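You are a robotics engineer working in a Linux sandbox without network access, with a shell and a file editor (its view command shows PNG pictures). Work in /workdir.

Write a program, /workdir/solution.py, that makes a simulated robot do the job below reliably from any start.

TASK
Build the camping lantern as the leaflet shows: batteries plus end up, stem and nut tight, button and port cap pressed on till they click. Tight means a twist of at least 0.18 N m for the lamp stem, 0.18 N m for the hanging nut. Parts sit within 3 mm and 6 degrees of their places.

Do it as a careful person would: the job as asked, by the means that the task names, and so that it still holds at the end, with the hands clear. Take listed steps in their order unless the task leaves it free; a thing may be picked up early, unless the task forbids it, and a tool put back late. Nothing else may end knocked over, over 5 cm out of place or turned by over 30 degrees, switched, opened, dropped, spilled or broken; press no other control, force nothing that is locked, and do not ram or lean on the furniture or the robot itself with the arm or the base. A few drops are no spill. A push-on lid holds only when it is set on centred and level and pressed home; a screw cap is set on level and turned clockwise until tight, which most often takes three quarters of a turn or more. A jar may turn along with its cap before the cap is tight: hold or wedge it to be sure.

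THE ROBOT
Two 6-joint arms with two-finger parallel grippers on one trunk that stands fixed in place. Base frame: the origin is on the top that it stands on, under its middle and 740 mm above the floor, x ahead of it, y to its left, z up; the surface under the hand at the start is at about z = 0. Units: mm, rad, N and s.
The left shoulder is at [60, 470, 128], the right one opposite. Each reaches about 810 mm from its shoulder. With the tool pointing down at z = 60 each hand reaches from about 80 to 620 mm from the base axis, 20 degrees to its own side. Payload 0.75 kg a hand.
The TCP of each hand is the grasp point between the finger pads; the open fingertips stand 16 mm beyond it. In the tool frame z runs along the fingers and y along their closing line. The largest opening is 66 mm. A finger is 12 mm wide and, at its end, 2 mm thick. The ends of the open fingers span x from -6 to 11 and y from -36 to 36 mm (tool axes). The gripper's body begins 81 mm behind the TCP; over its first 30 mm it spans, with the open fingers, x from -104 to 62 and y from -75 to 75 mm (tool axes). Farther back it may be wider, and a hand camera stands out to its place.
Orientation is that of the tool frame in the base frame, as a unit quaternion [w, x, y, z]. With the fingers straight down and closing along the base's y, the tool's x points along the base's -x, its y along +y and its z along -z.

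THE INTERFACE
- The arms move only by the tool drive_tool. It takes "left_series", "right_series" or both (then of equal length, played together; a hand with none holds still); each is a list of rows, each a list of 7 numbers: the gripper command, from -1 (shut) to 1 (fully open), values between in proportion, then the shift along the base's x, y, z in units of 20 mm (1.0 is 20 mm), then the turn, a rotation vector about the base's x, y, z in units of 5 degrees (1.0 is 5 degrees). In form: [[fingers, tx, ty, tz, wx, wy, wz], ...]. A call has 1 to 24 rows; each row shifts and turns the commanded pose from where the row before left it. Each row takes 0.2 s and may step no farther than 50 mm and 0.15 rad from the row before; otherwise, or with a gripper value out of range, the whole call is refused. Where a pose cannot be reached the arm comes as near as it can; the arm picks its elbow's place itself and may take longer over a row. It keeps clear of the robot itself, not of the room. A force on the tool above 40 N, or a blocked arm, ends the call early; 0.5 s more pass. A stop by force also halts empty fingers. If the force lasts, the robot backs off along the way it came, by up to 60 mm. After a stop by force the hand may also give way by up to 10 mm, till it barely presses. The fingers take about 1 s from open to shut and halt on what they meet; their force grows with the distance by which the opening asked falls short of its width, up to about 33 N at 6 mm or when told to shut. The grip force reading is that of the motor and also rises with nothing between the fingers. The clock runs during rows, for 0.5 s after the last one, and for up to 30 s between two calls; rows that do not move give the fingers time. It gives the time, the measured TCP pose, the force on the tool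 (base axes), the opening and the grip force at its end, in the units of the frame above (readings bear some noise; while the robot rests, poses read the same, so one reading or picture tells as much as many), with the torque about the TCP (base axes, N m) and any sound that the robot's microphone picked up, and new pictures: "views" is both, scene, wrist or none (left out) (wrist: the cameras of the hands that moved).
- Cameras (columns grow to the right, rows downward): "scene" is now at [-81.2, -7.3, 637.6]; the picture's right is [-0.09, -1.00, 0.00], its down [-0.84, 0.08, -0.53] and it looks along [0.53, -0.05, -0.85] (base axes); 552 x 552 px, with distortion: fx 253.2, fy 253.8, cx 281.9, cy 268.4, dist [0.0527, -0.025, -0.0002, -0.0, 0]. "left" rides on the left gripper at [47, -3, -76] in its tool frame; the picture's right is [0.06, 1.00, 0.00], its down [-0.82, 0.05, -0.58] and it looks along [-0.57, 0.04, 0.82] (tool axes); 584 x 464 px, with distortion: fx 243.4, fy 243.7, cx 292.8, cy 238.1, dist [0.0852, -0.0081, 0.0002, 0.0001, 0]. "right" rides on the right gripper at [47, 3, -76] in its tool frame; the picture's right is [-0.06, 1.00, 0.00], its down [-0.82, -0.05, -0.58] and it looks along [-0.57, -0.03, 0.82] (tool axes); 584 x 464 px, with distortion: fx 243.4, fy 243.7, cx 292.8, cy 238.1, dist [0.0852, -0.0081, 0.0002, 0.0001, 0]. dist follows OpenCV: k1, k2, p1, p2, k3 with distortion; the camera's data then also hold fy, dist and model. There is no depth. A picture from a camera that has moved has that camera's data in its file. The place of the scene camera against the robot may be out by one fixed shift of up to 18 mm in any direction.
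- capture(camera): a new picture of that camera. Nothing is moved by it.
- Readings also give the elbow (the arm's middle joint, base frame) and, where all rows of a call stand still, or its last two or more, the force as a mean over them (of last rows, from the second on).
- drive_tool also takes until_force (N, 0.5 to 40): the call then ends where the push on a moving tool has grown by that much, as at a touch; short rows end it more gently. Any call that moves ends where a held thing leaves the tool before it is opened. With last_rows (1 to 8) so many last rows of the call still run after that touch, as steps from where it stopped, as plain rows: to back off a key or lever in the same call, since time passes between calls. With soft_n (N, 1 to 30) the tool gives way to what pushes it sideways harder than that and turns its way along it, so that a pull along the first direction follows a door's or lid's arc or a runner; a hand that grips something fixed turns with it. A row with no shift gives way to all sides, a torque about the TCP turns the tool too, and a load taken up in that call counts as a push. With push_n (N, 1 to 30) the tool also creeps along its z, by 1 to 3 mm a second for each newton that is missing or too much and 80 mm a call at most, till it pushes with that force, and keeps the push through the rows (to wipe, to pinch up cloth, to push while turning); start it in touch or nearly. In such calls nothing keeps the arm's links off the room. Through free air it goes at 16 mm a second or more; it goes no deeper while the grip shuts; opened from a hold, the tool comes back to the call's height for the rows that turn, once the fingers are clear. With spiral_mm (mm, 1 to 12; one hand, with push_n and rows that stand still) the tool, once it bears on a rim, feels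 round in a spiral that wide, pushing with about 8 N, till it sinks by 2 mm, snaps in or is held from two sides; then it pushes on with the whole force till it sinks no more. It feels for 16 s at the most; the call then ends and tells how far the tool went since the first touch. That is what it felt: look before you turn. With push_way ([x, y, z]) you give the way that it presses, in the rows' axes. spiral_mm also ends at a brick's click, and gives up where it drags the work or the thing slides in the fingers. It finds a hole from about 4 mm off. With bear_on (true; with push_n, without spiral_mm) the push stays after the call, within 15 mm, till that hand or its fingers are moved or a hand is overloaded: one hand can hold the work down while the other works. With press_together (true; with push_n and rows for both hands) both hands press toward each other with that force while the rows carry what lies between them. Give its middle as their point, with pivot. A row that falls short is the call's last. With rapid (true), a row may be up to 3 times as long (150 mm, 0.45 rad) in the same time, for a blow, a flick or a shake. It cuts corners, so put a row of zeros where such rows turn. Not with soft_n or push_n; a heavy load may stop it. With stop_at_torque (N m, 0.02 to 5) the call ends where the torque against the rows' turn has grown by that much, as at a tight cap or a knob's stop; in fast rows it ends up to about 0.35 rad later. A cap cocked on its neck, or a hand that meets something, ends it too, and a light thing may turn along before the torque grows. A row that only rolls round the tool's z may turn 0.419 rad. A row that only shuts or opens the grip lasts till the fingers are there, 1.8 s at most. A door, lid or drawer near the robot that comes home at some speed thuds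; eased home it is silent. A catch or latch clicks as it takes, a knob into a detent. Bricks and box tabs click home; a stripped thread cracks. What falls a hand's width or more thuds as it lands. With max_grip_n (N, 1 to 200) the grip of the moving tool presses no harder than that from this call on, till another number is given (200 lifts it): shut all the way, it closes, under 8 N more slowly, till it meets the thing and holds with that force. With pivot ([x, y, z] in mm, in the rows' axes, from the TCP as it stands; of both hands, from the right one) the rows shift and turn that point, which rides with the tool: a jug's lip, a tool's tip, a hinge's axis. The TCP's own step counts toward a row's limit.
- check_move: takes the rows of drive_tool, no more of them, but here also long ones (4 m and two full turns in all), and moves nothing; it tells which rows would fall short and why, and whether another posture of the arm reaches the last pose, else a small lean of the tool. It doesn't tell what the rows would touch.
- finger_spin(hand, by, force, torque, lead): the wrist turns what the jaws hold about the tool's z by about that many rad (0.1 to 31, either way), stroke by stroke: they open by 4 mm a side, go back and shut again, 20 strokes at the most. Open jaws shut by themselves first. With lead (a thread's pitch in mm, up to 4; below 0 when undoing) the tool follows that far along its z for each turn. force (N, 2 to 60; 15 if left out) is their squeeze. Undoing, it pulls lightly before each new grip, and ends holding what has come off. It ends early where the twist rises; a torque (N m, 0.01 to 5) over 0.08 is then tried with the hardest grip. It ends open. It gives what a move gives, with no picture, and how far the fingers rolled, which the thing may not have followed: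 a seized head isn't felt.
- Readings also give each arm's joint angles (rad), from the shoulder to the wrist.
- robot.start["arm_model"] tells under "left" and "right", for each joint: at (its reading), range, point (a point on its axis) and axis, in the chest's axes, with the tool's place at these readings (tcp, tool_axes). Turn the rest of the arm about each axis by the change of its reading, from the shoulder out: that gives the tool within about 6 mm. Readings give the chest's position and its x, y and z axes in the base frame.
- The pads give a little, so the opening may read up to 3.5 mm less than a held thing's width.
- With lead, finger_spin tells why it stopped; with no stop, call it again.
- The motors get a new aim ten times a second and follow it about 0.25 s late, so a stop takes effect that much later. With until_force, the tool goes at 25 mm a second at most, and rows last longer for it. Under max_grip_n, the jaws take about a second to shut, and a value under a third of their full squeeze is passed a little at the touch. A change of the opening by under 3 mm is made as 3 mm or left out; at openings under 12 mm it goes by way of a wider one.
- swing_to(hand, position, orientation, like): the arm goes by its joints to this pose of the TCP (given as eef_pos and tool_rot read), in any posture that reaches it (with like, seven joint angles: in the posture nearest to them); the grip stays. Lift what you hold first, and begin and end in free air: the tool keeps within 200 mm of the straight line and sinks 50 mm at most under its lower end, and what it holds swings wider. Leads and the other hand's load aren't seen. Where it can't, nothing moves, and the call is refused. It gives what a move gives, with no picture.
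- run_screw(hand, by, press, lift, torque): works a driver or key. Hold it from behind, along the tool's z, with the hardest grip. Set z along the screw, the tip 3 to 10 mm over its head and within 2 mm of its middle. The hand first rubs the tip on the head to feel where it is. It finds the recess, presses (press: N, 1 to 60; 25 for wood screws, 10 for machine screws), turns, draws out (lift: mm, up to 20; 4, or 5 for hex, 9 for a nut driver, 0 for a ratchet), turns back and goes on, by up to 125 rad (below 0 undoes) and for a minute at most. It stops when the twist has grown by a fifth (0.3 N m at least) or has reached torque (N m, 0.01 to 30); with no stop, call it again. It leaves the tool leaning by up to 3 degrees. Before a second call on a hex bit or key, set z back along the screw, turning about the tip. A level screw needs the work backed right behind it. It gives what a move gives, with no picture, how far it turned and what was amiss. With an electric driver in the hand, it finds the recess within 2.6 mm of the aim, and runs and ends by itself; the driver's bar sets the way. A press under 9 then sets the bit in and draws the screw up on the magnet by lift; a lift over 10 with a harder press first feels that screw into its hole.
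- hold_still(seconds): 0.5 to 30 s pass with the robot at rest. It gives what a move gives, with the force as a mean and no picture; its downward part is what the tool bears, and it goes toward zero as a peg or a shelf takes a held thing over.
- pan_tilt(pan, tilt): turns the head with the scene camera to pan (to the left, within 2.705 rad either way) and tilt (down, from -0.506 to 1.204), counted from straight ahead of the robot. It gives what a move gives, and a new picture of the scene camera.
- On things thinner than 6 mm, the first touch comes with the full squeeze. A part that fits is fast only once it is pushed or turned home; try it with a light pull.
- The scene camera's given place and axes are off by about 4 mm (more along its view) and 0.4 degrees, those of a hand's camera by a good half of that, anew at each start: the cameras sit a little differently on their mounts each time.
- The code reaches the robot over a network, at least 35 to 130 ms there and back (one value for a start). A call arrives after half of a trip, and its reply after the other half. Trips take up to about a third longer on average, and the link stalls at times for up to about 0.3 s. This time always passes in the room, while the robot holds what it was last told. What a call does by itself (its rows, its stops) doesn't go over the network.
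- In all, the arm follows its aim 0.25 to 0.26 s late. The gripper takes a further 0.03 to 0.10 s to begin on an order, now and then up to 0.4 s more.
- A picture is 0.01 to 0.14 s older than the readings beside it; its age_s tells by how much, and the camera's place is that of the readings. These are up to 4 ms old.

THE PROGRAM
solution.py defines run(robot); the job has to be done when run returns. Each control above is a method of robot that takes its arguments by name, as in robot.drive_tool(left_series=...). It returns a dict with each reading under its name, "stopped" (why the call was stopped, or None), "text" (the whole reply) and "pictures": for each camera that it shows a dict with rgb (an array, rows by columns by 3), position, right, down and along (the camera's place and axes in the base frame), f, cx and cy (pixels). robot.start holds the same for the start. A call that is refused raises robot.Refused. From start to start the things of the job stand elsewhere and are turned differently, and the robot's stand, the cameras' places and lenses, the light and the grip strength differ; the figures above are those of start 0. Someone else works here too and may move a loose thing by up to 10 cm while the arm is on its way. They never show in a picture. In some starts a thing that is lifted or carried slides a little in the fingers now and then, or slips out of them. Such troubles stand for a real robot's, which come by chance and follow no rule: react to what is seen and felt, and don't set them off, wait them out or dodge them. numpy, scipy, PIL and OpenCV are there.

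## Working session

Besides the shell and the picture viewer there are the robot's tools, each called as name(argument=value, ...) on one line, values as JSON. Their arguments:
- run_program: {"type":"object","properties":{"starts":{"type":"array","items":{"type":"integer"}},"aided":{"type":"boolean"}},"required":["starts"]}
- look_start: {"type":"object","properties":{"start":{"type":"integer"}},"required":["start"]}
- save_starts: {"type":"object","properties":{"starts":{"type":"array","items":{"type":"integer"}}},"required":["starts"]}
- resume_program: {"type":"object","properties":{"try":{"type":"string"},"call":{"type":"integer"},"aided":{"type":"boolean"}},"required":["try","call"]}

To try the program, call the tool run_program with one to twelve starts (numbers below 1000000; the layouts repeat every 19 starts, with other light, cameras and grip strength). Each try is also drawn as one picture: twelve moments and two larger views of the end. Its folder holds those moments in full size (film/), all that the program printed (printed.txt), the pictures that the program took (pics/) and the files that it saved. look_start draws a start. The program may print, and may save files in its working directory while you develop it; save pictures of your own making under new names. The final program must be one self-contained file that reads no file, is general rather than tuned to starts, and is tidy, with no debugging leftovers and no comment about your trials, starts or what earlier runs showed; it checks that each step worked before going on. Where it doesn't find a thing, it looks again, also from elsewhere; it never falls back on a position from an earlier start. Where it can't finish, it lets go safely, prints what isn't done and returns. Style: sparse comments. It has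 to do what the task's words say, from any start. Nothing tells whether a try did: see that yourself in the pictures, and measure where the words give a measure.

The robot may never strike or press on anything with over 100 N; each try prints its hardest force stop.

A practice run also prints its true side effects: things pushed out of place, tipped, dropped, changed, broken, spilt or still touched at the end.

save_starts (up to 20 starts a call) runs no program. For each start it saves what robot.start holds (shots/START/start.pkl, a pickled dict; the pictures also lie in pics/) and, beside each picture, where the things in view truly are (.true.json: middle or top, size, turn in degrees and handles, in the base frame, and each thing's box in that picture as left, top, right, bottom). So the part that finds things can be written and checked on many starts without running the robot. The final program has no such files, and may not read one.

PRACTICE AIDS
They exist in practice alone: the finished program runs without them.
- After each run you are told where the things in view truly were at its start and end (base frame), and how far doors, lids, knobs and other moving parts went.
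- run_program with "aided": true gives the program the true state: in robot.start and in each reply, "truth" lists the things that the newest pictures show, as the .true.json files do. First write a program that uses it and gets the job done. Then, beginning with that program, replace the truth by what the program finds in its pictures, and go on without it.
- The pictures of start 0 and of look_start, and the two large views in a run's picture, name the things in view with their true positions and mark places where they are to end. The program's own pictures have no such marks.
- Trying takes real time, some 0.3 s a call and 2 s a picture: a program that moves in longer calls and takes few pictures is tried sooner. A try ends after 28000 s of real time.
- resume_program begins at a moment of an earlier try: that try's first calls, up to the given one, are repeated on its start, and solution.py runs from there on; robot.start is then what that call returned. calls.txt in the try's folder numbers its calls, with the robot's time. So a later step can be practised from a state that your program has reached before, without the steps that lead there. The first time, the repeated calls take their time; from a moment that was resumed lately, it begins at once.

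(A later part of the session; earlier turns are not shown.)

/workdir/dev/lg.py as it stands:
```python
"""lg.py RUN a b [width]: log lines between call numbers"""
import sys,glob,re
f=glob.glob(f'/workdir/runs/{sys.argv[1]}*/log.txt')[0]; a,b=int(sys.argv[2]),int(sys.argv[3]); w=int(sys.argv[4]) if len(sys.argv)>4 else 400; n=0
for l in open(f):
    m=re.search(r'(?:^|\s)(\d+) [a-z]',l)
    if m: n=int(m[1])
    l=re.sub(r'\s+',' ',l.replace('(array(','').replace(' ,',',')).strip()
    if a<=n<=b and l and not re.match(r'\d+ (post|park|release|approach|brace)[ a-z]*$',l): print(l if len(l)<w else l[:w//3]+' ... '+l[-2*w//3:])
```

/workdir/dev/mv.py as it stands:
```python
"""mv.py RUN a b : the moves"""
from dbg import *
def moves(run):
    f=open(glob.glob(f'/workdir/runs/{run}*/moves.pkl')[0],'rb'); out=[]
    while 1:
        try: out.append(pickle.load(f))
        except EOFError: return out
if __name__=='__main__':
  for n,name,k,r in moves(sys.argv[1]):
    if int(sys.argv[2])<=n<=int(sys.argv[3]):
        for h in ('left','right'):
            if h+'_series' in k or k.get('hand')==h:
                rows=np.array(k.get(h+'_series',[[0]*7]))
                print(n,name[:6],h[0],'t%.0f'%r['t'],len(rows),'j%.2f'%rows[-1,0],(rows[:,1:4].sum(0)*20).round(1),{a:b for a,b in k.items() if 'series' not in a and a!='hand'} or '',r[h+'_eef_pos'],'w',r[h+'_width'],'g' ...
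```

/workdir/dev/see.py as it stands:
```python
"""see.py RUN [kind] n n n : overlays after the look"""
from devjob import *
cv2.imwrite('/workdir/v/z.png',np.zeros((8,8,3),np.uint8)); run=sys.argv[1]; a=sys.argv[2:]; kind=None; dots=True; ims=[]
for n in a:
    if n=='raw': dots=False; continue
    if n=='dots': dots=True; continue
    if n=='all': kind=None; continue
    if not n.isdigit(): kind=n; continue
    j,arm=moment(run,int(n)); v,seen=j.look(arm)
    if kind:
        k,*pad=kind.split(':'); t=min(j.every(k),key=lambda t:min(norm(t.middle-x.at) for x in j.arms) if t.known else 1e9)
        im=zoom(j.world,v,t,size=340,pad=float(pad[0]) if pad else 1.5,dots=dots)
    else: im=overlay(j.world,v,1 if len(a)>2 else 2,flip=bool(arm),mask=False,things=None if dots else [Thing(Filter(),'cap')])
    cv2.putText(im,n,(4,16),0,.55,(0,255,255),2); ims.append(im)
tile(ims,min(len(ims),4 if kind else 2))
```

run_program(starts=[0,2,3,7,13,18,5,6])

```text
start 0: the program ran to its end; ended at 457 s after 280 calls; force stops 0; side effects: none; picture: runs/037_start0/film.png
truly, at the start (base frame, mm): lantern base middle [345.0, -82.0, 50.0], turned -79.0 degrees; large battery middle [230.0, 55.0, 25.0], turned -58.0 degrees; guard rod middle [188.0, 276.0, 88.0], turned -85.0 degrees; large battery middle [482.0, -76.0, 25.0], turned 81.0 degrees; guard rod middle [230.0, 280.0, 88.0], turned -85.0 degrees; large battery middle [442.0, 200.0, 25.0], turned 167.0 degrees; guard rod middle [273.0, 283.0, 88.0], turned -85.0 degrees; large battery middle [331.0, 96.0, 25.0], turned -145.0 degrees; guard rod middle [316.0, 287.0, 88.0], turned -85.0 degrees; battery cover middle [446.0, 74.0, 23.0], turned -88.0 degrees; diffuser tube middle [142.0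, 130.0, 37.0], turned -80.0 degrees; globe seal middle [345.0, -464.0, 4.0], turned 83.0 degrees; lantern globe middle [455.0, -290.0, 50.0], turned -91.0 degrees; reflector disc middle [309.0, -289.0, 12.0], turned -91.0 degrees; lantern hood middle [575.0, -440.0, 20.0], turned 113.0 degrees; lamp stem middle [372.0, 292.0, 76.0], turned -85.0 degrees
truly, at the end (base frame, mm): lantern base middle [231.0, -42.0, 50.0], turned -79.0 degrees; large battery middle [230.0, 55.0, 25.0], turned -58.0 degrees; guard rod middle [220.0, -84.0, 100.0], turned -123.0 degrees; large battery middle [482.0, -76.0, 25.0], turned 81.0 degrees; guard rod middle [206.0, -8.0, 100.0], turned -155.0 degrees; guard rod middle [281.0, 7.0, 100.0], turned -142.0 degrees; large battery middle [331.0, 96.0, 25.0], turned -145.0 degrees; guard rod middle [293.0, -72.0, 100.0], turned -16.0 degrees; battery cover middle [446.0, 74.0, 23.0], turned -88.0 degrees; diffuser tube middle [142.0, 130.0, 37.0], turned -80.0 degrees; globe seal middle [345.0, -464.0, 4.0], turned 83.0 degrees; lantern globe middle [455.0, -290.0, 50.0], turned -91.0 degrees; reflector disc middle [309.0, -289.0, 12.0], turned -91.0 degrees; lantern hood middle [575.0, -440.0, 20.0], turned 113.0 degrees; lamp stem middle [372.0, 292.0, 76.0], turned -85.0 degrees; hanging nut middle [383.0, -205.0, 17.0], turned 97.0 degrees
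54 move base [250. -40.  -0.]
m0 [-0.6  0.1] [0.4 0.4] z20.5 -> True [ 0.2 -3.3] |
m1 [0.2 0.1] [1.  0.2] z19.5 -> True [-0.   0.4] |
m2 [2.3 0.6] [0.3 0.1] z21.8 -> True [ 6.8 -0. ] | [ 7.  -0.2] [0.6 0.1] z21.5 -> True [0.3 0.5] |
m3 [-2.2 -1. ] [-0.3 -0.5] z23.0 -> True [-5.8  3. ] | [-5.8  2.3] [-0.1  0.1] z20.8 -> True [3.2 0.2] |
MARK 280

start 2: the program ran to its end; ended at 521 s after 337 calls; force stops 0; side effects: none; picture: runs/037_start2/film.png
truly, at the start (base frame, mm): lantern base middle [276.0, -69.0, 50.0], turned -94.0 degrees; large battery middle [162.0, 103.0, 25.0], turned 166.0 degrees; guard rod middle [298.0, 291.0, 88.0], turned -94.0 degrees; large battery middle [349.0, 379.0, 25.0], turned -118.0 degrees; guard rod middle [340.0, 288.0, 88.0], turned -94.0 degrees; large battery middle [58.0, 258.0, 25.0], turned 100.0 degrees; guard rod middle [383.0, 285.0, 88.0], turned -94.0 degrees; large battery middle [160.0, 36.0, 25.0], turned -27.0 degrees; guard rod middle [426.0, 283.0, 88.0], turned -94.0 degrees; battery cover middle [360.0, 136.0, 23.0], turned -94.0 degrees; diffuser tube middle [181.0, 322.0, 37.0], turned -18.0 degrees; globe seal middle [109.0, -204.0, 4.0], turned 130.0 degrees; lantern globe middle [380.0, -292.0, 50.0], turned -81.0 degrees; reflector disc middle [223.0, -376.0, 12.0], turned -85.0 degrees; lantern hood middle [379.0, -485.0, 20.0], turned 121.0 degrees; lamp stem middle [482.0, 279.0, 76.0], turned -94.0 degrees
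truly, at the end (base frame, mm): lantern base middle [232.0, -48.0, 50.0], turned -69.0 degrees; large battery middle [162.0, 103.0, 25.0], turned 166.0 degrees; guard rod middle [229.0, -91.0, 100.0], turned -117.0 degrees; large battery middle [349.0, 379.0, 25.0], turned -118.0 degrees; guard rod middle [200.0, -21.0, 100.0], turned -146.0 degrees; large battery middle [58.0, 258.0, 25.0], turned 100.0 degrees; guard rod middle [273.0, 9.0, 100.0], turned -145.0 degrees; large battery middle [160.0, 36.0, 25.0], turned -27.0 degrees; guard rod middle [297.0, -63.0, 100.0], turned -24.0 degrees; battery cover middle [360.0, 136.0, 23.0], turned -94.0 degrees; diffuser tube middle [181.0, 322.0, 37.0], turned -18.0 degrees; globe seal middle [109.0, -204.0, 4.0], turned 130.0 degrees; lantern globe middle [380.0, -292.0, 50.0], turned -81.0 degrees; reflector disc middle [223.0, -376.0, 12.0], turned -85.0 degrees; lantern hood middle [379.0, -485.0, 20.0], turned 121.0 degrees; lamp stem middle [482.0, 279.0, 76.0], turned -94.0 degrees
61 move base [250. -41.  -0.]
m2 [-0.8 -0.5] [-0.4 -0.4] z22.0 -> True [5.4 1.6] | [3.2 2.8] [-0.3  0.4] z21.0 -> True [ 7.1 -2.3] | [ 6.2 -2.2] [-0.5  0.4] z20.4 -> True [-2.5 -5.2] |
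m3 [3.8 0.2] [ 0.1 -0.6] z20.5 -> True [ 2.8 -2.3] | [ 0.7 -1.9] [-0.  -0.4] z20.5 -> True [-1.   0.9] |
m0 [0.8 0.4] [-0.1  0. ] z19.2 -> True [-0.1 -5.6] | [-0.7 -5. ] [0.4 0.2] z19.9 -> True [-5.3  3.3] | [-5.5  1.4] [ 0.6 -0.5] z19.9 -> True [ 3.1 -3.4] |
m1 [-0.5 -0.7] [1.2 0.1] z19.7 -> True [1.4 0.4] |
MARK 337

start 3: the program ran to its end; ended at 557 s after 327 calls; force stops 0; side effects: none; picture: runs/037_start3/film.png
truly, at the start (base frame, mm): lantern base middle [371.0, -70.0, 50.0], turned -94.0 degrees; large battery middle [205.0, -56.0, 25.0], turned -61.0 degrees; guard rod middle [250.0, 272.0, 88.0], turned -93.0 degrees; large battery middle [197.0, 127.0, 25.0], turned -175.0 degrees; guard rod middle [292.0, 270.0, 88.0], turned -93.0 degrees; large battery middle [261.0, 25.0, 25.0], turned -173.0 degrees; guard rod middle [335.0, 268.0, 88.0], turned -93.0 degrees; large battery middle [505.0, -87.0, 25.0], turned 36.0 degrees; guard rod middle [378.0, 266.0, 88.0], turned -93.0 degrees; battery cover middle [387.0, 123.0, 23.0], turned -80.0 degrees; diffuser tube middle [486.0, 77.0, 37.0], turned -136.0 degrees; globe seal middle [222.0, -167.0, 4.0], turned -97.0 degrees; lantern globe middle [403.0, -266.0, 50.0], turned 154.0 degrees; reflector disc middle [192.0, -359.0, 12.0], turned 95.0 degrees; lantern hood middle [492.0, -513.0, 20.0], turned 85.0 degrees; lamp stem middle [434.0, 263.0, 76.0], turned -93.0 degrees
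truly, at the end (base frame, mm): lantern base middle [231.0, 48.0, 50.0], turned -108.0 degrees; large battery middle [205.0, -56.0, 25.0], turned -61.0 degrees; guard rod middle [201.0, 17.0, 100.0], turned -122.0 degrees; large battery middle [197.0, 127.0, 25.0], turned -175.0 degrees; guard rod middle [228.0, 88.0, 100.0], turned -139.0 degrees; large battery middle [427.0, 39.0, 25.0], turned -174.0 degrees; guard rod middle [298.0, 66.0, 100.0], turned -137.0 degrees; large battery middle [505.0, -87.0, 25.0], turned 36.0 degrees; guard rod middle [244.0, 82.0, 45.0], turned 19.0 degrees; battery cover middle [387.0, 123.0, 23.0], turned -80.0 degrees; diffuser tube middle [486.0, 77.0, 37.0], turned -136.0 degrees; globe seal middle [222.0, -167.0, 4.0], turned -97.0 degrees; lantern globe middle [403.0, -266.0, 50.0], turned 154.0 degrees; reflector disc middle [192.0, -359.0, 12.0], turned 95.0 degrees; lantern hood middle [492.0, -513.0, 20.0], turned 85.0 degrees; lamp stem middle [434.0, 263.0, 76.0], turned -93.0 degrees
55 move battery [427.  42.   0.]
92 move base [250.  43.  -0.]
m3 [7.3 5. ] [-0.5 -0.1] z22.5 -> False [ 0. -0.] |
m0 [2.6 2.3] [-0.2 -0.6] z19.1 -> True [-3.3  4.4] | [-1.9  4.8] [-1.  -0.9] z21.6 -> True [-5.   1.8] | [-3.7  1. ] [ 0.3 -0.1] z19.2 -> True [-4.9  3.1] |
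m1 [0.9 0.9] [0.4 0.9] z19.8 -> True [-0.2  2.3] |
m2 [0.3 0.3] [0.1 0.4] z21.8 -> True [-1.3 -0.3] |
MARK 327

start 7: the program ran to its end; ended at 506 s after 322 calls; force stops 0; side effects: none; picture: runs/037_start7/film.png
truly, at the start (base frame, mm): lantern base middle [341.0, -94.0, 50.0], turned 79.0 degrees; large battery middle [382.0, 63.0, 25.0], turned -63.0 degrees; guard rod middle [287.0, 349.0, 88.0], turned -102.0 degrees; large battery middle [244.0, 242.0, 25.0], turned 97.0 degrees; guard rod middle [329.0, 341.0, 88.0], turned -102.0 degrees; large battery middle [230.0, 35.0, 25.0], turned -9.0 degrees; guard rod middle [371.0, 332.0, 88.0], turned -102.0 degrees; large battery middle [425.0, 231.0, 25.0], turned -60.0 degrees; guard rod middle [413.0, 323.0, 88.0], turned -102.0 degrees; battery cover middle [91.0, 148.0, 23.0], turned 70.0 degrees; diffuser tube middle [331.0, 442.0, 37.0], turned -175.0 degrees; globe seal middle [188.0, -94.0, 4.0], turned 137.0 degrees; lantern globe middle [537.0, -239.0, 50.0], turned 172.0 degrees; reflector disc middle [227.0, -499.0, 12.0], turned -155.0 degrees; lantern hood middle [566.0, -395.0, 20.0], turned 108.0 degrees; lamp stem middle [468.0, 312.0, 76.0], turned -102.0 degrees
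truly, at the end (base frame, mm): lantern base middle [263.0, 33.0, 50.0], turned 55.0 degrees; large battery middle [382.0, 63.0, 25.0], turned -63.0 degrees; guard rod middle [297.0, 56.0, 100.0], turned -140.0 degrees; large battery middle [244.0, 242.0, 25.0], turned 97.0 degrees; guard rod middle [256.0, -9.0, 100.0], turned -140.0 degrees; large battery middle [167.0, 204.0, 25.0], turned -10.0 degrees; guard rod middle [193.0, 35.0, 100.0], turned -158.0 degrees; large battery middle [425.0, 231.0, 25.0], turned -60.0 degrees; guard rod middle [236.0, 98.0, 100.0], turned -143.0 degrees; battery cover middle [91.0, 148.0, 23.0], turned 70.0 degrees; diffuser tube middle [331.0, 442.0, 37.0], turned -175.0 degrees; globe seal middle [188.0, -94.0, 4.0], turned 137.0 degrees; lantern globe middle [537.0, -239.0, 50.0], turned 172.0 degrees; reflector disc middle [227.0, -499.0, 12.0], turned -155.0 degrees; lantern hood middle [566.0, -395.0, 20.0], turned 108.0 degrees; lamp stem middle [468.0, 312.0, 76.0], turned -102.0 degrees
58 move battery [170. 200.   0.]
88 move base [250.  41.  -0.]
m3 [-0.3 -0.6] [-0.2 -0.4] z21.7 -> True [1.1 0.6] |
m0 [-1.2 -2. ] [-0.8 -0. ] z20.8 -> True [1.  0.9] |
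m1 [-2.  -3.3] [0.6 1.8] z22.5 -> True [-2.7 -5.8] | [-3.6 -5.3] [0.8 0.3] z20.6 -> True [1.1 0.4] |
m2 [-0.  -0.9] [0.4 0.2] z20.5 -> True [0.5 4.2] | [0.3 4.7] [0.2 0.3] z21.2 -> True [0.4 5.8] | [0.7 5.6] [ 0.3 -0.1] z21.3 -> True [1.5 6.1] |
MARK 322

start 13: the program ran to its end; ended at 136 s after 73 calls; force stops 6, the hardest at 40 N; side effects: lamp base is still touched; picture: runs/037_start13/film.png
truly, at the start (base frame, mm): lantern base middle [411.0, 9.0, 50.0], turned -175.0 degrees; large battery middle [199.0, 99.0, 25.0], turned 117.0 degrees; guard rod middle [275.0, 296.0, 88.0], turned -86.0 degrees; large battery middle [291.0, 440.0, 25.0], turned 150.0 degrees; guard rod middle [318.0, 299.0, 88.0], turned -86.0 degrees; large battery middle [240.0, 230.0, 25.0], turned 170.0 degrees; guard rod middle [361.0, 302.0, 88.0], turned -86.0 degrees; large battery middle [294.0, 205.0, 25.0], turned -165.0 degrees; guard rod middle [404.0, 305.0, 88.0], turned -86.0 degrees; battery cover middle [432.0, 189.0, 23.0], turned 150.0 degrees; diffuser tube middle [121.0, 299.0, 37.0], turned -3.0 degrees; globe seal middle [288.0, -82.0, 4.0], turned -26.0 degrees; lantern globe middle [496.0, -427.0, 50.0], turned 178.0 degrees; reflector disc middle [400.0, -212.0, 12.0], turned -97.0 degrees; lantern hood middle [277.0, -385.0, 20.0], turned 100.0 degrees; lamp stem middle [460.0, 309.0, 76.0], turned -86.0 degrees
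truly, at the end (base frame, mm): lantern base middle [397.0, -31.0, 58.0], turned 172.0 degrees; large battery middle [199.0, 99.0, 25.0], turned 117.0 degrees; guard rod middle [275.0, 296.0, 88.0], turned -86.0 degrees; large battery middle [291.0, 440.0, 25.0], turned 150.0 degrees; guard rod middle [318.0, 299.0, 88.0], turned -86.0 degrees; large battery middle [240.0, 230.0, 25.0], turned 170.0 degrees; guard rod middle [361.0, 302.0, 88.0], turned -86.0 degrees; large battery middle [294.0, 205.0, 25.0], turned -165.0 degrees; guard rod middle [404.0, 305.0, 88.0], turned -86.0 degrees; battery cover middle [432.0, 189.0, 23.0], turned 150.0 degrees; diffuser tube middle [121.0, 299.0, 37.0], turned -3.0 degrees; globe seal middle [291.0, -198.0, 4.0], turned -31.0 degrees; lantern globe middle [496.0, -427.0, 50.0], turned 178.0 degrees; reflector disc middle [400.0, -212.0, 12.0], turned -97.0 degrees; lantern hood middle [277.0, -385.0, 20.0], turned 100.0 degrees; lamp stem middle [460.0, 309.0, 76.0], turned -86.0 degrees
54 move seal [ 289. -200.   -0.]
68 move base  TROUBLE the right arm stopped in row 3 (right hand): the force on the tool passed its limit at 40 N (the readings are from after the stop); the commanded pose is now the measured one
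69 install rod TROUBLE the right arm stopped in row 5 (right hand): the force on the tool passed its limit at 40 N (the readings are from after the stop); the commanded pose is now the measured one
70 install rod TROUBLE the right arm stopped in row 4 (right hand): the force on the tool passed its limit at 40 N (the readings are from after the stop); the commanded pose is now the measured one
71 install rod TROUBLE the right arm stopped in row 5 (right hand): the force on the tool passed its limit at 40 N (the readings are from after the stop); the commanded pose is now the measured one
72 install rod TROUBLE the right arm stopped in row 4 (right hand): the force on the tool passed its limit at 40 N (the readings are from after the stop); the commanded pose is now the measured one
73 install rod TROUBLE the right arm stopped in row 5 (right hand): the force on the tool passed its limit at 40 N (the readings are from after the stop); the commanded pose is now the measured one
FAILED 73 Trouble('the right arm stopped in row 5 (right hand): the force on the tool passed its limit at 40 N (the readings are from after the stop); the commanded pose is now the measured one') [('lay_aside', 1285), ('set_down', 1272), ('travel', 1029), ('drive', 893)]
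MARK 73

start 18: the program ran to its end; ended at 415 s after 266 calls; force stops 0; side effects: none; picture: runs/037_start18/film.png
truly, at the start (base frame, mm): lantern base middle [327.0, -6.0, 50.0], turned -80.0 degrees; large battery middle [325.0, -144.0, 25.0], turned -106.0 degrees; guard rod middle [281.0, 393.0, 88.0], turned -86.0 degrees; large battery middle [587.0, 415.0, 25.0], turned -174.0 degrees; guard rod middle [324.0, 396.0, 88.0], turned -86.0 degrees; large battery middle [453.0, 304.0, 25.0], turned 148.0 degrees; guard rod middle [367.0, 399.0, 88.0], turned -86.0 degrees; large battery middle [340.0, 272.0, 25.0], turned -71.0 degrees; guard rod middle [410.0, 402.0, 88.0], turned -86.0 degrees; battery cover middle [356.0, 164.0, 23.0], turned -137.0 degrees; diffuser tube middle [152.0, 294.0, 37.0], turned 82.0 degrees; globe seal middle [139.0, -194.0, 4.0], turned 108.0 degrees; lantern globe middle [244.0, -397.0, 50.0], turned -149.0 degrees; reflector disc middle [351.0, -228.0, 12.0], turned -99.0 degrees; lantern hood middle [521.0, -370.0, 20.0], turned -69.0 degrees; lamp stem middle [466.0, 406.0, 76.0], turned -86.0 degrees
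truly, at the end (base frame, mm): lantern base middle [256.0, 28.0, 50.0], turned -78.0 degrees; large battery middle [325.0, -144.0, 25.0], turned -106.0 degrees; guard rod middle [282.0, 396.0, 88.0], turned -93.0 degrees; large battery middle [587.0, 415.0, 25.0], turned -174.0 degrees; guard rod middle [246.0, -11.0, 100.0], turned -143.0 degrees; large battery middle [453.0, 304.0, 25.0], turned 148.0 degrees; guard rod middle [230.0, 62.0, 100.0], turned -140.0 degrees; large battery middle [340.0, 272.0, 25.0], turned -71.0 degrees; guard rod middle [303.0, 79.0, 100.0], turned -139.0 degrees; battery cover middle [356.0, 164.0, 23.0], turned -137.0 degrees; diffuser tube middle [152.0, 294.0, 37.0], turned 82.0 degrees; globe seal middle [139.0, -194.0, 4.0], turned 108.0 degrees; lantern globe middle [244.0, -397.0, 50.0], turned -149.0 degrees; reflector disc middle [351.0, -228.0, 12.0], turned -99.0 degrees; lantern hood middle [521.0, -370.0, 20.0], turned -69.0 degrees; lamp stem middle [466.0, 406.0, 76.0], turned -86.0 degrees
m2 [ 0.8 -2.8] [0.2 0.1] z21.1 -> True [ 0.3 -6.8] | [ 0.3 -7. ] [-0.2  0.5] z20.2 -> True [5.7 0.8] | [4.6 1.4] [0.4 0.1] z20.6 -> True [-2.9  3.9] |
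m3 [-0.  -1.4] [-0.3  0.2] z22.0 -> True [-5.  -3.5] | [-4.2 -3.3] [-0.6  0.3] z21.3 -> True [0.2 1.3] |
m0 [-0.3 -0.5] [-0.1 -0.4] z19.4 -> True [1.  0.5] |
234 pick l rod -18 20 TROUBLE the rod slipped in the fingers
242 install rod TROUBLE the rod is nowhere to be seen
248 install rod TROUBLE the rod is nowhere to be seen
254 install rod TROUBLE the rod is nowhere to be seen
260 install rod TROUBLE the rod is nowhere to be seen
266 install rod TROUBLE the rod is nowhere to be seen
FAILED 266 Trouble('the rod is nowhere to be seen') [('insist', 1596), ('install', 1575)]
MARK 266

start 5: the program ran to its end; ended at 146 s after 77 calls; force stops 6, the hardest at 40 N; side effects: lamp base is still touched; picture: runs/037_start5/film.png
truly, at the start (base frame, mm): lantern base middle [386.0, 32.0, 50.0], turned -93.0 degrees; large battery middle [523.0, 226.0, 25.0], turned 53.0 degrees; guard rod middle [419.0, 409.0, 88.0], turned -106.0 degrees; large battery middle [375.0, 475.0, 25.0], turned -31.0 degrees; guard rod middle [460.0, 397.0, 88.0], turned -106.0 degrees; large battery middle [485.0, -87.0, 25.0], turned -37.0 degrees; guard rod middle [501.0, 384.0, 88.0], turned -106.0 degrees; large battery middle [136.0, 250.0, 25.0], turned 24.0 degrees; guard rod middle [543.0, 372.0, 88.0], turned -106.0 degrees; battery cover middle [417.0, 191.0, 23.0], turned 36.0 degrees; diffuser tube middle [223.0, 172.0, 37.0], turned -166.0 degrees; globe seal middle [294.0, -195.0, 4.0], turned -34.0 degrees; lantern globe middle [534.0, -234.0, 50.0], turned -19.0 degrees; reflector disc middle [414.0, -180.0, 12.0], turned -1.0 degrees; lantern hood middle [447.0, -384.0, 20.0], turned 85.0 degrees; lamp stem middle [596.0, 357.0, 76.0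], turned -106.0 degrees
truly, at the end (base frame, mm): lantern base middle [369.0, 48.0, 50.0], turned -83.0 degrees; large battery middle [523.0, 226.0, 25.0], turned 53.0 degrees; guard rod middle [419.0, 409.0, 88.0], turned -106.0 degrees; large battery middle [375.0, 475.0, 25.0], turned -31.0 degrees; guard rod middle [460.0, 397.0, 88.0], turned -106.0 degrees; large battery middle [485.0, -87.0, 25.0], turned -37.0 degrees; guard rod middle [501.0, 384.0, 88.0], turned -106.0 degrees; large battery middle [136.0, 250.0, 25.0], turned 24.0 degrees; guard rod middle [543.0, 372.0, 88.0], turned -106.0 degrees; battery cover middle [417.0, 191.0, 23.0], turned 36.0 degrees; diffuser tube middle [223.0, 172.0, 37.0], turned -166.0 degrees; globe seal middle [294.0, -195.0, 4.0], turned -34.0 degrees; lantern globe middle [534.0, -234.0, 50.0], turned -19.0 degrees; reflector disc middle [414.0, -180.0, 12.0], turned -1.0 degrees; lantern hood middle [447.0, -384.0, 20.0], turned 85.0 degrees; lamp stem middle [596.0, 357.0, 76.0], turned -106.0 degrees
56 move button [ 229. -122.    0.]
72 move base  TROUBLE the left arm stopped in row 3 (left hand): the force on the tool passed its limit at 40 N (the readings are from after the stop); the commanded pose is now the measured one
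73 install rod TROUBLE the left arm stopped in row 5 (left hand): the force on the tool passed its limit at 40 N (the readings are from after the stop); the commanded pose is now the measured one
74 install rod TROUBLE the left arm stopped in row 4 (left hand): the force on the tool passed its limit at 40 N (the readings are from after the stop); the commanded pose is now the measured one
75 install rod TROUBLE the left arm stopped in row 4 (left hand): the force on the tool passed its limit at 40 N (the readings are from after the stop); the commanded pose is now the measured one
76 install rod TROUBLE the left arm stopped in row 4 (left hand): the force on the tool passed its limit at 40 N (the readings are from after the stop); the commanded pose is now the measured one
77 install rod TROUBLE the left arm stopped in row 4 (left hand): the force on the tool passed its limit at 40 N (the readings are from after the stop); the commanded pose is now the measured one
FAILED 77 Trouble('the left arm stopped in row 4 (left hand): the force on the tool passed its limit at 40 N (the readings are from after the stop); the commanded pose is now the measured one') [('lay_aside', 1285), ('set_down', 1272), ('travel', 1029), ('drive', 893)]
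MARK 77

start 6: the program ran to its end; ended at 571 s after 334 calls; force stops 0; side effects: none; picture: runs/037_start6/film.png
truly, at the start (base frame, mm): lantern base middle [376.0, -88.0, 50.0], turned 114.0 degrees; large battery middle [130.0, 182.0, 25.0], turned -93.0 degrees; guard rod middle [302.0, 244.0, 88.0], turned -94.0 degrees; large battery middle [276.0, 90.0, 25.0], turned 28.0 degrees; guard rod middle [345.0, 241.0, 88.0], turned -94.0 degrees; large battery middle [202.0, 263.0, 25.0], turned -37.0 degrees; guard rod middle [388.0, 238.0, 88.0], turned -94.0 degrees; large battery middle [465.0, 373.0, 25.0], turned 157.0 degrees; guard rod middle [431.0, 234.0, 88.0], turned -94.0 degrees; battery cover middle [436.0, 96.0, 23.0], turned -116.0 degrees; diffuser tube middle [273.0, 166.0, 37.0], turned 127.0 degrees; globe seal middle [291.0, -285.0, 4.0], turned -79.0 degrees; lantern globe middle [503.0, -266.0, 50.0], turned -102.0 degrees; reflector disc middle [228.0, -409.0, 12.0], turned 86.0 degrees; lantern hood middle [552.0, -445.0, 20.0], turned 58.0 degrees; lamp stem middle [487.0, 230.0, 76.0], turned -94.0 degrees
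truly, at the end (base frame, mm): lantern base middle [281.0, -48.0, 50.0], turned 96.0 degrees; large battery middle [130.0, 182.0, 25.0], turned -93.0 degrees; guard rod middle [295.0, -8.0, 100.0], turned -117.0 degrees; large battery middle [276.0, 90.0, 25.0], turned 28.0 degrees; guard rod middle [300.0, -64.0, 92.0], turned -160.0 degrees; large battery middle [202.0, 263.0, 25.0], turned -37.0 degrees; guard rod middle [224.0, -89.0, 100.0], turned 175.0 degrees; large battery middle [465.0, 373.0, 25.0], turned 157.0 degrees; guard rod middle [219.0, -15.0, 100.0], turned 177.0 degrees; battery cover middle [436.0, 96.0, 23.0], turned -116.0 degrees; diffuser tube middle [273.0, 166.0, 37.0], turned 127.0 degrees; globe seal middle [291.0, -285.0, 4.0], turned -79.0 degrees; lantern globe middle [503.0, -266.0, 50.0], turned -102.0 degrees; reflector disc middle [228.0, -409.0, 12.0], turned 86.0 degrees; lantern hood middle [552.0, -445.0, 20.0], turned 58.0 degrees; lamp stem middle [486.0, 230.0, 76.0], turned -95.0 degrees
54 move base [250. -37.  -0.]
m2 [-2.3  0.1] [-0.2  0.3] z23.5 -> True [0.9 0.4] |
m3 [ 1.1 -0.5] [-0.3  0.2] z21.8 -> True [0.  0.8] |
m0 [-4.2 -0.7] [ 1.2 -0.2] z11.0 -> True [15.3  0.8] | [19.3  0.2] [ 0.4 -2.9] z19.7 -> True [2.8 2.5] |
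m1 [-2.6 -1. ] [-0.3 -0.1] z19.5 -> True [ 0.  -0.1] |
MARK 334
```

```bash
cd /workdir/dev; python mv.py 037_start13 60 73 T; python mv.py 037_start5 64 74 T; python mv.py 037_start0 30 50 T;  python lg.py 037_start13 54 69; python lg.py 037_start5 56 72
```

```text
60 drive_ r t118 4 j-0.27 [-1.3 -0.4 -9.5]  [412.9, -14.6, 128.4] w 23.7 g 0.1 F [1.7, 1.1, 5.4] T [-0.26, 0.24, 0.04]  
61 drive_ r t119 4 j-0.27 [-0.1 -0.7 -3.7]  [411.9, -15.0, 123.8] w 23.7 g 0.0 F [0.8, -0.4, 4.4] T [-0.29, 0.12, 0.07]  
62 drive_ r t121 7 j-0.27 [  2.1  -1.6 -29.7]  [412.1, -15.7, 94.7] w 23.7 g 0.0 F [1.4, 1.0, 5.2] T [-0.32, 0.19, 0.06]  
64 drive_ r t123 4 j-0.27 [ 0.8 -0.1 -3.2]  [412.6, -16.1, 90.2] w 23.7 g 0.0 F [-1.8, -0.6, 3.5] T [-0.31, 0.17, 0.1]  
65 drive_ r t124 4 j-1.00 [0. 0. 0.] {'max_grip_n': 200} [413.0, -16.3, 89.1] w 7.4 g 33.3 F [-7.1, -5.9, 0.2] T [0.22, -0.27, -0.07]  
66 drive_ r t127 8 j-1.00 [ -0.3  -0.3 104.9]  [412.7, -18.8, 134.5] w 7.4 g 33.6 F [15.4, 17.8, -22.5] T [0.21, -0.16, -0.06]  
68 drive_ r t128 16 j-1.00 [-160.4  -20.6    4.7]  [408.2, -21.2, 124.0] w 7.4 g 33.0 F [-12.1, -12.3, -11.0] T [0.2, -0.2, -0.07] stopped in row 3 (right hand): the force on the tool passed  
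69 drive_ r t130 9 j-1.00 [-15.9 -23.1  32. ]  [405.8, -30.5, 94.2] w 7.5 g 33.4 F [-10.8, -12.5, -8.3] T [0.26, -0.19, -0.02] stopped in row 5 (right hand): the force on the tool passed  
70 drive_ r t131 8 j-1.00 [-13.5 -13.8  61.8]  [402.7, -33.0, 91.6] w 7.5 g 32.5 F [-11.7, -13.0, -5.9] T [0.29, -0.36, -0.03] stopped in row 4 (right hand): the force on the tool passed  
71 drive_ r t132 9 j-1.00 [-10.4 -11.3  64.4]  [399.5, -37.3, 97.3] w 7.4 g 33.1 F [-12.0, -12.2, -10.1] T [0.21, -0.09, -0.05] stopped in row 5 (right hand): the force on the tool passed  
72 drive_ r t134 9 j-1.00 [ -4.9 -24.3  63.1]  [398.8, -45.2, 94.5] w 7.4 g 32.3 F [-11.1, -11.4, -6.2] T [0.28, -0.22, -0.04] stopped in row 4 (right hand): the force on the tool passed  
73 drive_ r t136 10 j-1.00 [ -4.2 -16.4  65.9]  [398.9, -51.2, 100.9] w 7.4 g 33.3 F [-11.9, -14.1, -8.0] T [0.39, -0.27, -0.07] stopped in row 5 (right hand): the force on the tool passed  
65 drive_ l t129 4 j-0.27 [ 0.6 -0.8 -2.1]  [406.5, 37.3, 85.3] w 24.0 g 0.1 F [2.7, -1.5, 5.4] T [0.14, 0.24, 0.01]  
66 drive_ l t130 4 j-0.27 [-1.4 -1.5  0.2]  [405.2, 36.0, 85.0] w 24.0 g 0.1 F [-2.1, 3.6, 3.3] T [-0.08, 0.01, 0.01]  
67 drive_ l t132 4 j-0.27 [2.4 1.6 0.2]  [405.2, 36.5, 84.5] w 24.0 g 0.1 F [-4.7, 4.0, -0.1] T [-0.14, -0.26, 0.02]  
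68 drive_ l t133 4 j-0.27 [ 0.7 -0.1  0.3]  [406.5, 36.3, 85.1] w 24.0 g 0.0 F [1.6, -1.8, 3.6] T [0.26, 0.22, -0.04]  
69 drive_ l t135 4 j-1.00 [0. 0. 0.] {'max_grip_n': 200} [406.1, 36.6, 84.8] w 7.2 g 30.7 F [-6.6, 7.8, -0.3] T [-0.27, -0.16, 0.04]  
70 drive_ l t137 8 j-1.00 [  0.9   1.1 103.6]  [407.2, 40.7, 125.3] w 7.2 g 31.2 F [19.9, -23.2, -25.2] T [-0.21, -0.31, 0.03]  
72 drive_ l t138 13 j-1.00 [-151.6    2.7   11.5]  [401.6, 42.2, 116.5] w 7.2 g 31.0 F [-10.6, 11.4, -10.4] T [-0.07, -0.41, -0.02] stopped in row 3 (left hand): the force on the tool passed i 
73 drive_ l t140 6 j-1.00 [-5.9  3.8 40.5]  [399.7, 49.4, 92.6] w 7.2 g 31.8 F [-12.0, 14.6, -11.2] T [-0.14, -0.23, 0.02] stopped in row 5 (left hand): the force on the tool passed i 
74 drive_ l t141 6 j-1.00 [-4.  -3.4 64.4]  [397.0, 50.9, 90.1] w 7.2 g 32.0 F [-10.5, 11.6, -9.5] T [-0.2, -0.23, 0.06] stopped in row 4 (left hand): the force on the tool passed i 
30 drive_ r t74 7 j-0.27 [  0.2  -0.4 -31.2]  [358.5, -77.0, 95.9] w 23.8 g 0.2 F [0.6, 2.6, 6.8] T [-0.31, 0.17, 0.07]  
32 drive_ r t76 4 j-0.27 [ 1.7 -0.7 -3.2]  [360.3, -77.8, 92.5] w 23.8 g 0.0 F [0.9, 1.5, 5.1] T [-0.28, 0.27, -0.02]  
33 drive_ r t78 4 j-1.00 [0. 0. 0.] {'max_grip_n': 200} [360.5, -77.9, 92.0] w 7.4 g 33.4 F [1.3, 1.0, 6.2] T [-0.2, 0.42, 0.05]  
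34 drive_ r t80 8 j-1.00 [  1.    0.4 101.2]  [360.0, -82.0, 156.2] w 7.4 g 33.3 F [3.2, 3.4, -19.3] T [0.3, -0.37, -0.02]  
36 drive_ r t82 8 j-1.00 [-111.9   44.9   -7.5]  [249.5, -35.9, 159.7] w 7.4 g 32.4 F [1.2, 2.2, -13.5] T [0.32, -0.18, 0.02]  
38 drive_ r t84 4 j-1.00 [ -2.2  -1.4 -28.3]  [247.0, -37.5, 147.3] w 7.4 g 33.0 F [-1.6, -2.8, -5.1] T [0.0, -0.28, 0.0]  
39 drive_ r t85 4 j-1.00 [  0.9   1.9 -19.5]  [247.8, -36.1, 129.4] w 7.4 g 32.8 F [-0.6, -0.1, -3.8] T [-0.36, -0.1, -0.03]  
40 drive_ r t87 4 j-1.00 [  0.2   0.2 -19.9]  [248.7, -35.4, 109.7] w 7.4 g 33.0 F [-0.5, 0.4, -2.6] T [-0.23, -0.19, 0.0]  
41 drive_ r t88 4 j-1.00 [-0.3 -0.1 -6. ]  [248.7, -35.3, 103.5] w 7.4 g 32.8 F [0.0, 1.8, -4.0] T [-0.24, -0.15, 0.01]  
42 drive_ r t90 4 j-1.00 [-0.3 -0.1 -3. ]  [248.7, -35.0, 101.8] w 7.4 g 32.9 F [-0.4, 0.7, -0.8] T [-0.47, 0.03, 0.02]  
43 drive_ r t91 4 j-1.00 [-0.3 -0.3 -3. ]  [250.8, -35.6, 99.8] w 7.4 g 33.2 F [2.1, 4.8, 0.6] T [-0.4, 0.06, -0.04]  
44 drive_ r t92 4 j-1.00 [-3.3  0.8 -3. ]  [249.4, -35.1, 97.0] w 7.4 g 32.7 F [1.1, 0.7, -1.2] T [-0.22, 0.05, -0.06]  
45 drive_ r t94 4 j-1.00 [-0.7 -0.3 -3. ]  [248.5, -35.7, 94.8] w 7.4 g 33.0 F [2.2, 1.6, -0.3] T [-0.42, 0.13, -0.06]  
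46 drive_ r t95 4 j-1.00 [-0.1  0.1 -3. ]  [248.2, -35.4, 93.3] w 7.4 g 32.8 F [2.9, 3.3, 1.3] T [-0.44, 0.09, -0.06]  
47 drive_ r t96 4 j-1.00 [ 0.  -0.1 -3. ]  [247.9, -34.4, 92.6] w 7.4 g 32.7 F [0.6, -1.9, 3.0] T [-0.17, 0.07, -0.04]  
48 drive_ r t98 4 j-1.00 [ 1.7 -1.4 -2.5]  [247.8, -34.4, 92.5] w 7.4 g 32.7 F [0.1, -1.4, 9.5] T [-0.1, -0.07, -0.04]  
49 drive_ r t99 12 j-1.00 [ 0.  0. 18.] {'until_force': 0.5} [247.8, -34.4, 92.6] w 7.4 g 32.7 F [1.7, 4.2, 0.2] T [-0.07, 0.05, -0.05] stopped in row 3 (right hand): the force on the tool changed 
50 drive_ r t101 4 j-0.03 [0. 0. 0.] {'max_grip_n': 200} [246.5, -36.7, 91.8] w 32.2 g 0.0 F [-4.0, -10.1, -2.9] T [0.29, -0.19, 0.03]  
54 look s leaf:0.89,0 base:0.83,0 hood:0.75,0
54 survey
54 move seal [ 289. -200. -0.]
54 move base
54 pick r base 66 30
57 look r base:0.86,1 leaf:0.80,7
59 look r base:0.91,2 leaf:0.77,2
63 look r base:0.84,2 !leaf:0.42,2 !batt
67 look r base:0.85,0 leaf:0.72,3 !rack !rod [0., 0., 0.]), 9.7, True, 7.4)
67 pick r base 66 30 w7.4
68 drive_tool stopped: stopped in row 3 (right hand): the force on the tool passed its limit
68 move base TROUBLE the right arm stopped in row 3 (right hand): the force on the tool passed its limit at 40 N (the readings are from after the stop); the commanded pose is now the measured one
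68 install rod TROUBLE the right arm stopped in row 3 (right hand): the force on the tool passed its limit at 40 N (the readings are from after the stop); the commanded pose is now the measured one
68 install rod
69 drive_tool stopped: stopped in row 5 (right hand): the force on the tool passed its limit
69 install rod TROUBLE the right arm stopped in row 5 (right hand): the force on the tool passed its limit at 40 N (the readings are from after the stop); the commanded pose is now the measured one
69 install rod
56 look s leaf:0.87,0 base:0.84,0 hood:0.74,0
56 survey
56 move button [ 229. -122. 0.]
56 move base
56 pick l base -64 30
58 look l base:0.90,2 leaf:0.76,6 !glob
60 look l base:0.90,3 leaf:0.73,2 !glob
64 look l base:0.89,4 !leaf:0.20,1 !glob
71 look l !base:0.19,2 leaf:0.64,0 !glob [0., 0., 0.]), 5.5, False, 7.2)
71 pick l base -64 30 w7.2
72 drive_tool stopped: stopped in row 3 (left hand): the force on the tool passed its limit a
72 move base TROUBLE the left arm stopped in row 3 (left hand): the force on the tool passed its limit at 40 N (the readings are from after the stop); the commanded pose is now the measured one
72 install rod TROUBLE the left arm stopped in row 3 (left hand): the force on the tool passed its limit at 40 N (the readings are from after the stop); the commanded pose is now the measured one
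72 install rod
```

```bash
cd /workdir/dev; python lg.py 037_start3 92 145 700; python lg.py 037_start6 165 270 900
```

```text
92 look s leaf:0.84,0 base:0.59,4 hood:0.77,0
92 survey
92 move base [250. 43. -0.]
92 pick l rod -9 10
94 look l rod:0.76,2 cove:0.81,1
96 look l rod:0.72,0 cove:0.81,1
99 look l rod:0.79,0 cove:0.77,0
103 look l rod:0.81,2 cove:0.81,0 [-242.4, 84.2, 62.3]), 2.7, True, 4.6)
103 pick l rod -9 10 w4.6
107 look l base:0.58,1 cove:0.74,0 [47.8, 42.2, 93.6]), 3.4, True, 4.6)
108 look r base:0.58,8 [47.2, 42.7, 93.7]), 3.5, True, 4.6)
(2.9 2.4 83.7 F-0)(1.0 2.6 74.9 F6)(-1.0 -0.1 58.8 F7)(-0.6 -0.4 51.4 F6) 113 look l base:0.53,0 leaf:0.94,3 cove:0.82,3 [37.4, 38.7, 51.5]), 1.0, True, 4.6)
114 look r base:0.58,2 [37.2, 39.1, 51.7]), 0.9, True, 4.6)
(-0.1 1.7 50.1 F6)(-0.5 0.9 47.1 F6)(-0.2 0.7 45.3 F4)(0.1 1.1 42.0 F9)(-1.4 -1.5 42.0 F2)(3.3 1.8 41.7 F14)(1.7 0.6 41.4 F8)(1.5 0.7 41.4 F13) 123 drive_tool stopped: stopped in row 2 (left hand): the force on the tool changed by as much
124 drive_tool the left tool went since the first touch: [0.7, -2.1, -9.7]
125 drive_tool stopped: stopped in row 2 (left hand): the force on the tool changed by as much
(10.2 7.1 32.0 F13) 127 drive_tool stopped: stopped in row 3 (left hand): the force on the tool changed by as much
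128 drive_tool the left tool went since the first touch: [0.6, -1.0, -3.7]
129 drive_tool stopped: stopped in row 2 (left hand): the force on the tool changed by as much
130 look l base:0.62,0 leaf:0.96,1 [52.3, 47.8, 27.9]), 3.0, True, 4.6)
131 look r base:0.59,1 [51.6, 47.2, 28.1]), 2.8, True, 4.6)
(11.8 7.6 28.6 F6)(8.4 5.6 28.5 F8)(7.4 4.3 28.5 F5)(7.7 5.0 28.6 F14)(9.5 6.1 28.0 F13)(5.0 3.7 22.5 F12) 141 look l base:0.71,15 leaf:0.97,0 cove:0.82,0 !rod
142 look r base:0.67,3 !rod
143 install rod [ 0. -0. 20.] tilt 0.0
143 install rod
143 survey
165 look l rod:0.72,0 cove:0.84,1
170 look l rod:0.75,1 cove:0.80,0 [ 221., -191.2, 64.8]), 1.4, True, 4.4)
170 pick l rod -6 30 w4.4
174 look l leaf:0.76,1 [-43.7, -37.7, 89. ]), 1.5, True, 4.4)
175 look r base:0.68,4 leaf:0.89,6 [-45.5, -37.6, 87.5]), 1.7, True, 4.4)
(-2.8 0.3 79.0 F-1)(-1.0 -1.0 65.5 F4)(1.2 -0.4 52.7 F5)(-0.2 -0.4 52.3 F5)(0.3 -0.6 48.9 F5) 181 look l base:0.88,1 leaf:0.77,1 [-43.4, -39.6, 48.7]), 1.1, True, 4.4)
182 look r base:0.67,3 leaf:0.90,0 [-41.3, -38.8, 50.6]), 0.7, True, 4.4)
(-1.1 -0.1 48.9 F4)(-0.1 1.3 47.9 F4)(0.6 0.6 46.9 F4)(0.6 0.7 44.6 F4)(0.7 0.8 42.9 F2)(-5.6 0.4 42.7 F12)(-4.1 0.3 42.8 F14)(0.5 0.0 42.8 F5)(0.1 0.8 42.7 F10) 192 drive_tool stopped: stopped in row 2 (left hand): the force on the tool changed by as much
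193 drive_tool the left tool went since the first touch: [-0.2, -0.3, -1.8]
194 drive_tool stopped: stopped in row 2 (left hand): the force on the tool changed by as much
196 look l base:0.91,0 leaf:0.81,1 [-41., -40.2, 54.2]), 1.3, True, 4.6)
197 look r base:0.69,2 leaf:0.91,1 [-39.1, -39.4, 54.7]), 1.0, True, 4.6)
(-0.7 -0.5 52.9 F-7)(0.1 -0.3 51.9 F-6)(0.5 1.5 49.3 F-6)(0.1 0.8 49.2 F-1)(-2.0 -0.4 49.6 F4)(-0.2 -1.5 44.3 F-1)(-0.1 -1.7 44.4 F3)(1.0 -1.7 41.4 F-4)(-3.9 -0.2 41.7 F5)(-2.6 1.1 41.5 F-0)(-2.0 0.8 41.7 F4) 209 drive_tool stopped: stopped in row 3 (left hand): the force on the tool changed by as much
210 drive_tool the left tool went since the first touch: [0.3, 0.0, -1.6]
211 drive_tool stopped: stopped in row 3 (left hand): the force on the tool changed by as much
213 look l base:0.85,1 leaf:0.79,1 [-37., -38.5, 53.4]), 0.2, True, 4.6)
214 look r base:0.69,4 leaf:0.90,0 !rod !batt [-37., -38.3, 53.3]), 0.2, False, 4.6)
(-3.8 -1.2 53.9 F3)(-0.9 0.1 52.3 F1)(-0.3 0.0 51.5 F2)(0.1 -0.8 49.7 F4)(2.2 -0.8 45.2 F-1)(0.1 -0.1 43.0 F-1)(-1.3 0.8 40.3 F-5)(-0.8 1.8 39.9 F3)(0.3 1.1 38.2 F-4)(0.3 1.0 38.2 F2)(-1.7 0.0 36.6 F-1)(-1.7 0.0 36.6 F2)(-1.8 -0.1 36.6 F1)(-1.6 0.1 36.7 F-1)(-1.7 0.0 36.7 F7)(-1.7 -0.3 36.3 F2) 231 drive_tool stopped: stopped in row 2 (left hand): the force on the tool changed by as much
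(-3.4 0.0 35.3 F8)(-3.4 0.0 35.5 F9) 234 drive_tool stopped: stopped in row 2 (left hand): the force on the tool changed by as much
235 drive_tool the left tool went since the first touch: [1.5, -0.8, -1.8]
236 drive_tool stopped: stopped in row 1 (left hand): the force on the tool changed by as much
237 look l base:0.96,0 leaf:0.77,1 [-49.5, -39.6, 33.8]), 2.6, True, 4.6)
238 look r base:0.69,3 leaf:0.91,0 !rod !diff !batt [-49.3, -39.5, 33.8]), 2.7, False, 4.6)
(-11.4 -1.3 34.3 F7)(-12.0 -1.4 34.4 F10)(-14.4 -0.8 34.1 F19)(-14.2 -0.5 33.9 F16)(-13.3 -0.0 33.7 F19)(-13.9 0.3 33.3 F30)(-12.1 0.6 32.4 F32)(-10.2 0.5 31.3 F36)(0.7 0.8 6.5 F25)(3.2 1.0 6.4 F17)(2.4 0.5 6.3 F13)(5.4 0.1 6.7 F-2)(4.0 -0.6 7.0 F-8)(-2.7 -0.7 11.0 F-12) 255 look l base:0.50,15 !leaf:0.38,3 !rod !seal !nut
256 look r base:0.66,27 leaf:0.90,0 !rod !rod
262 look l base:0.85,15 leaf:0.85,0 !rod [-31.5, -39.5, 24.6]), 4.6, True, 4.6)
263 look r base:0.64,5 leaf:0.91,0 !rod [-24.1, -38.6, 24.2]), 2.0, True, 4.6)
```

```bash
cd /workdir/dev; python see.py 037_start6 181 182 237 238
```

```text
(no output)
```

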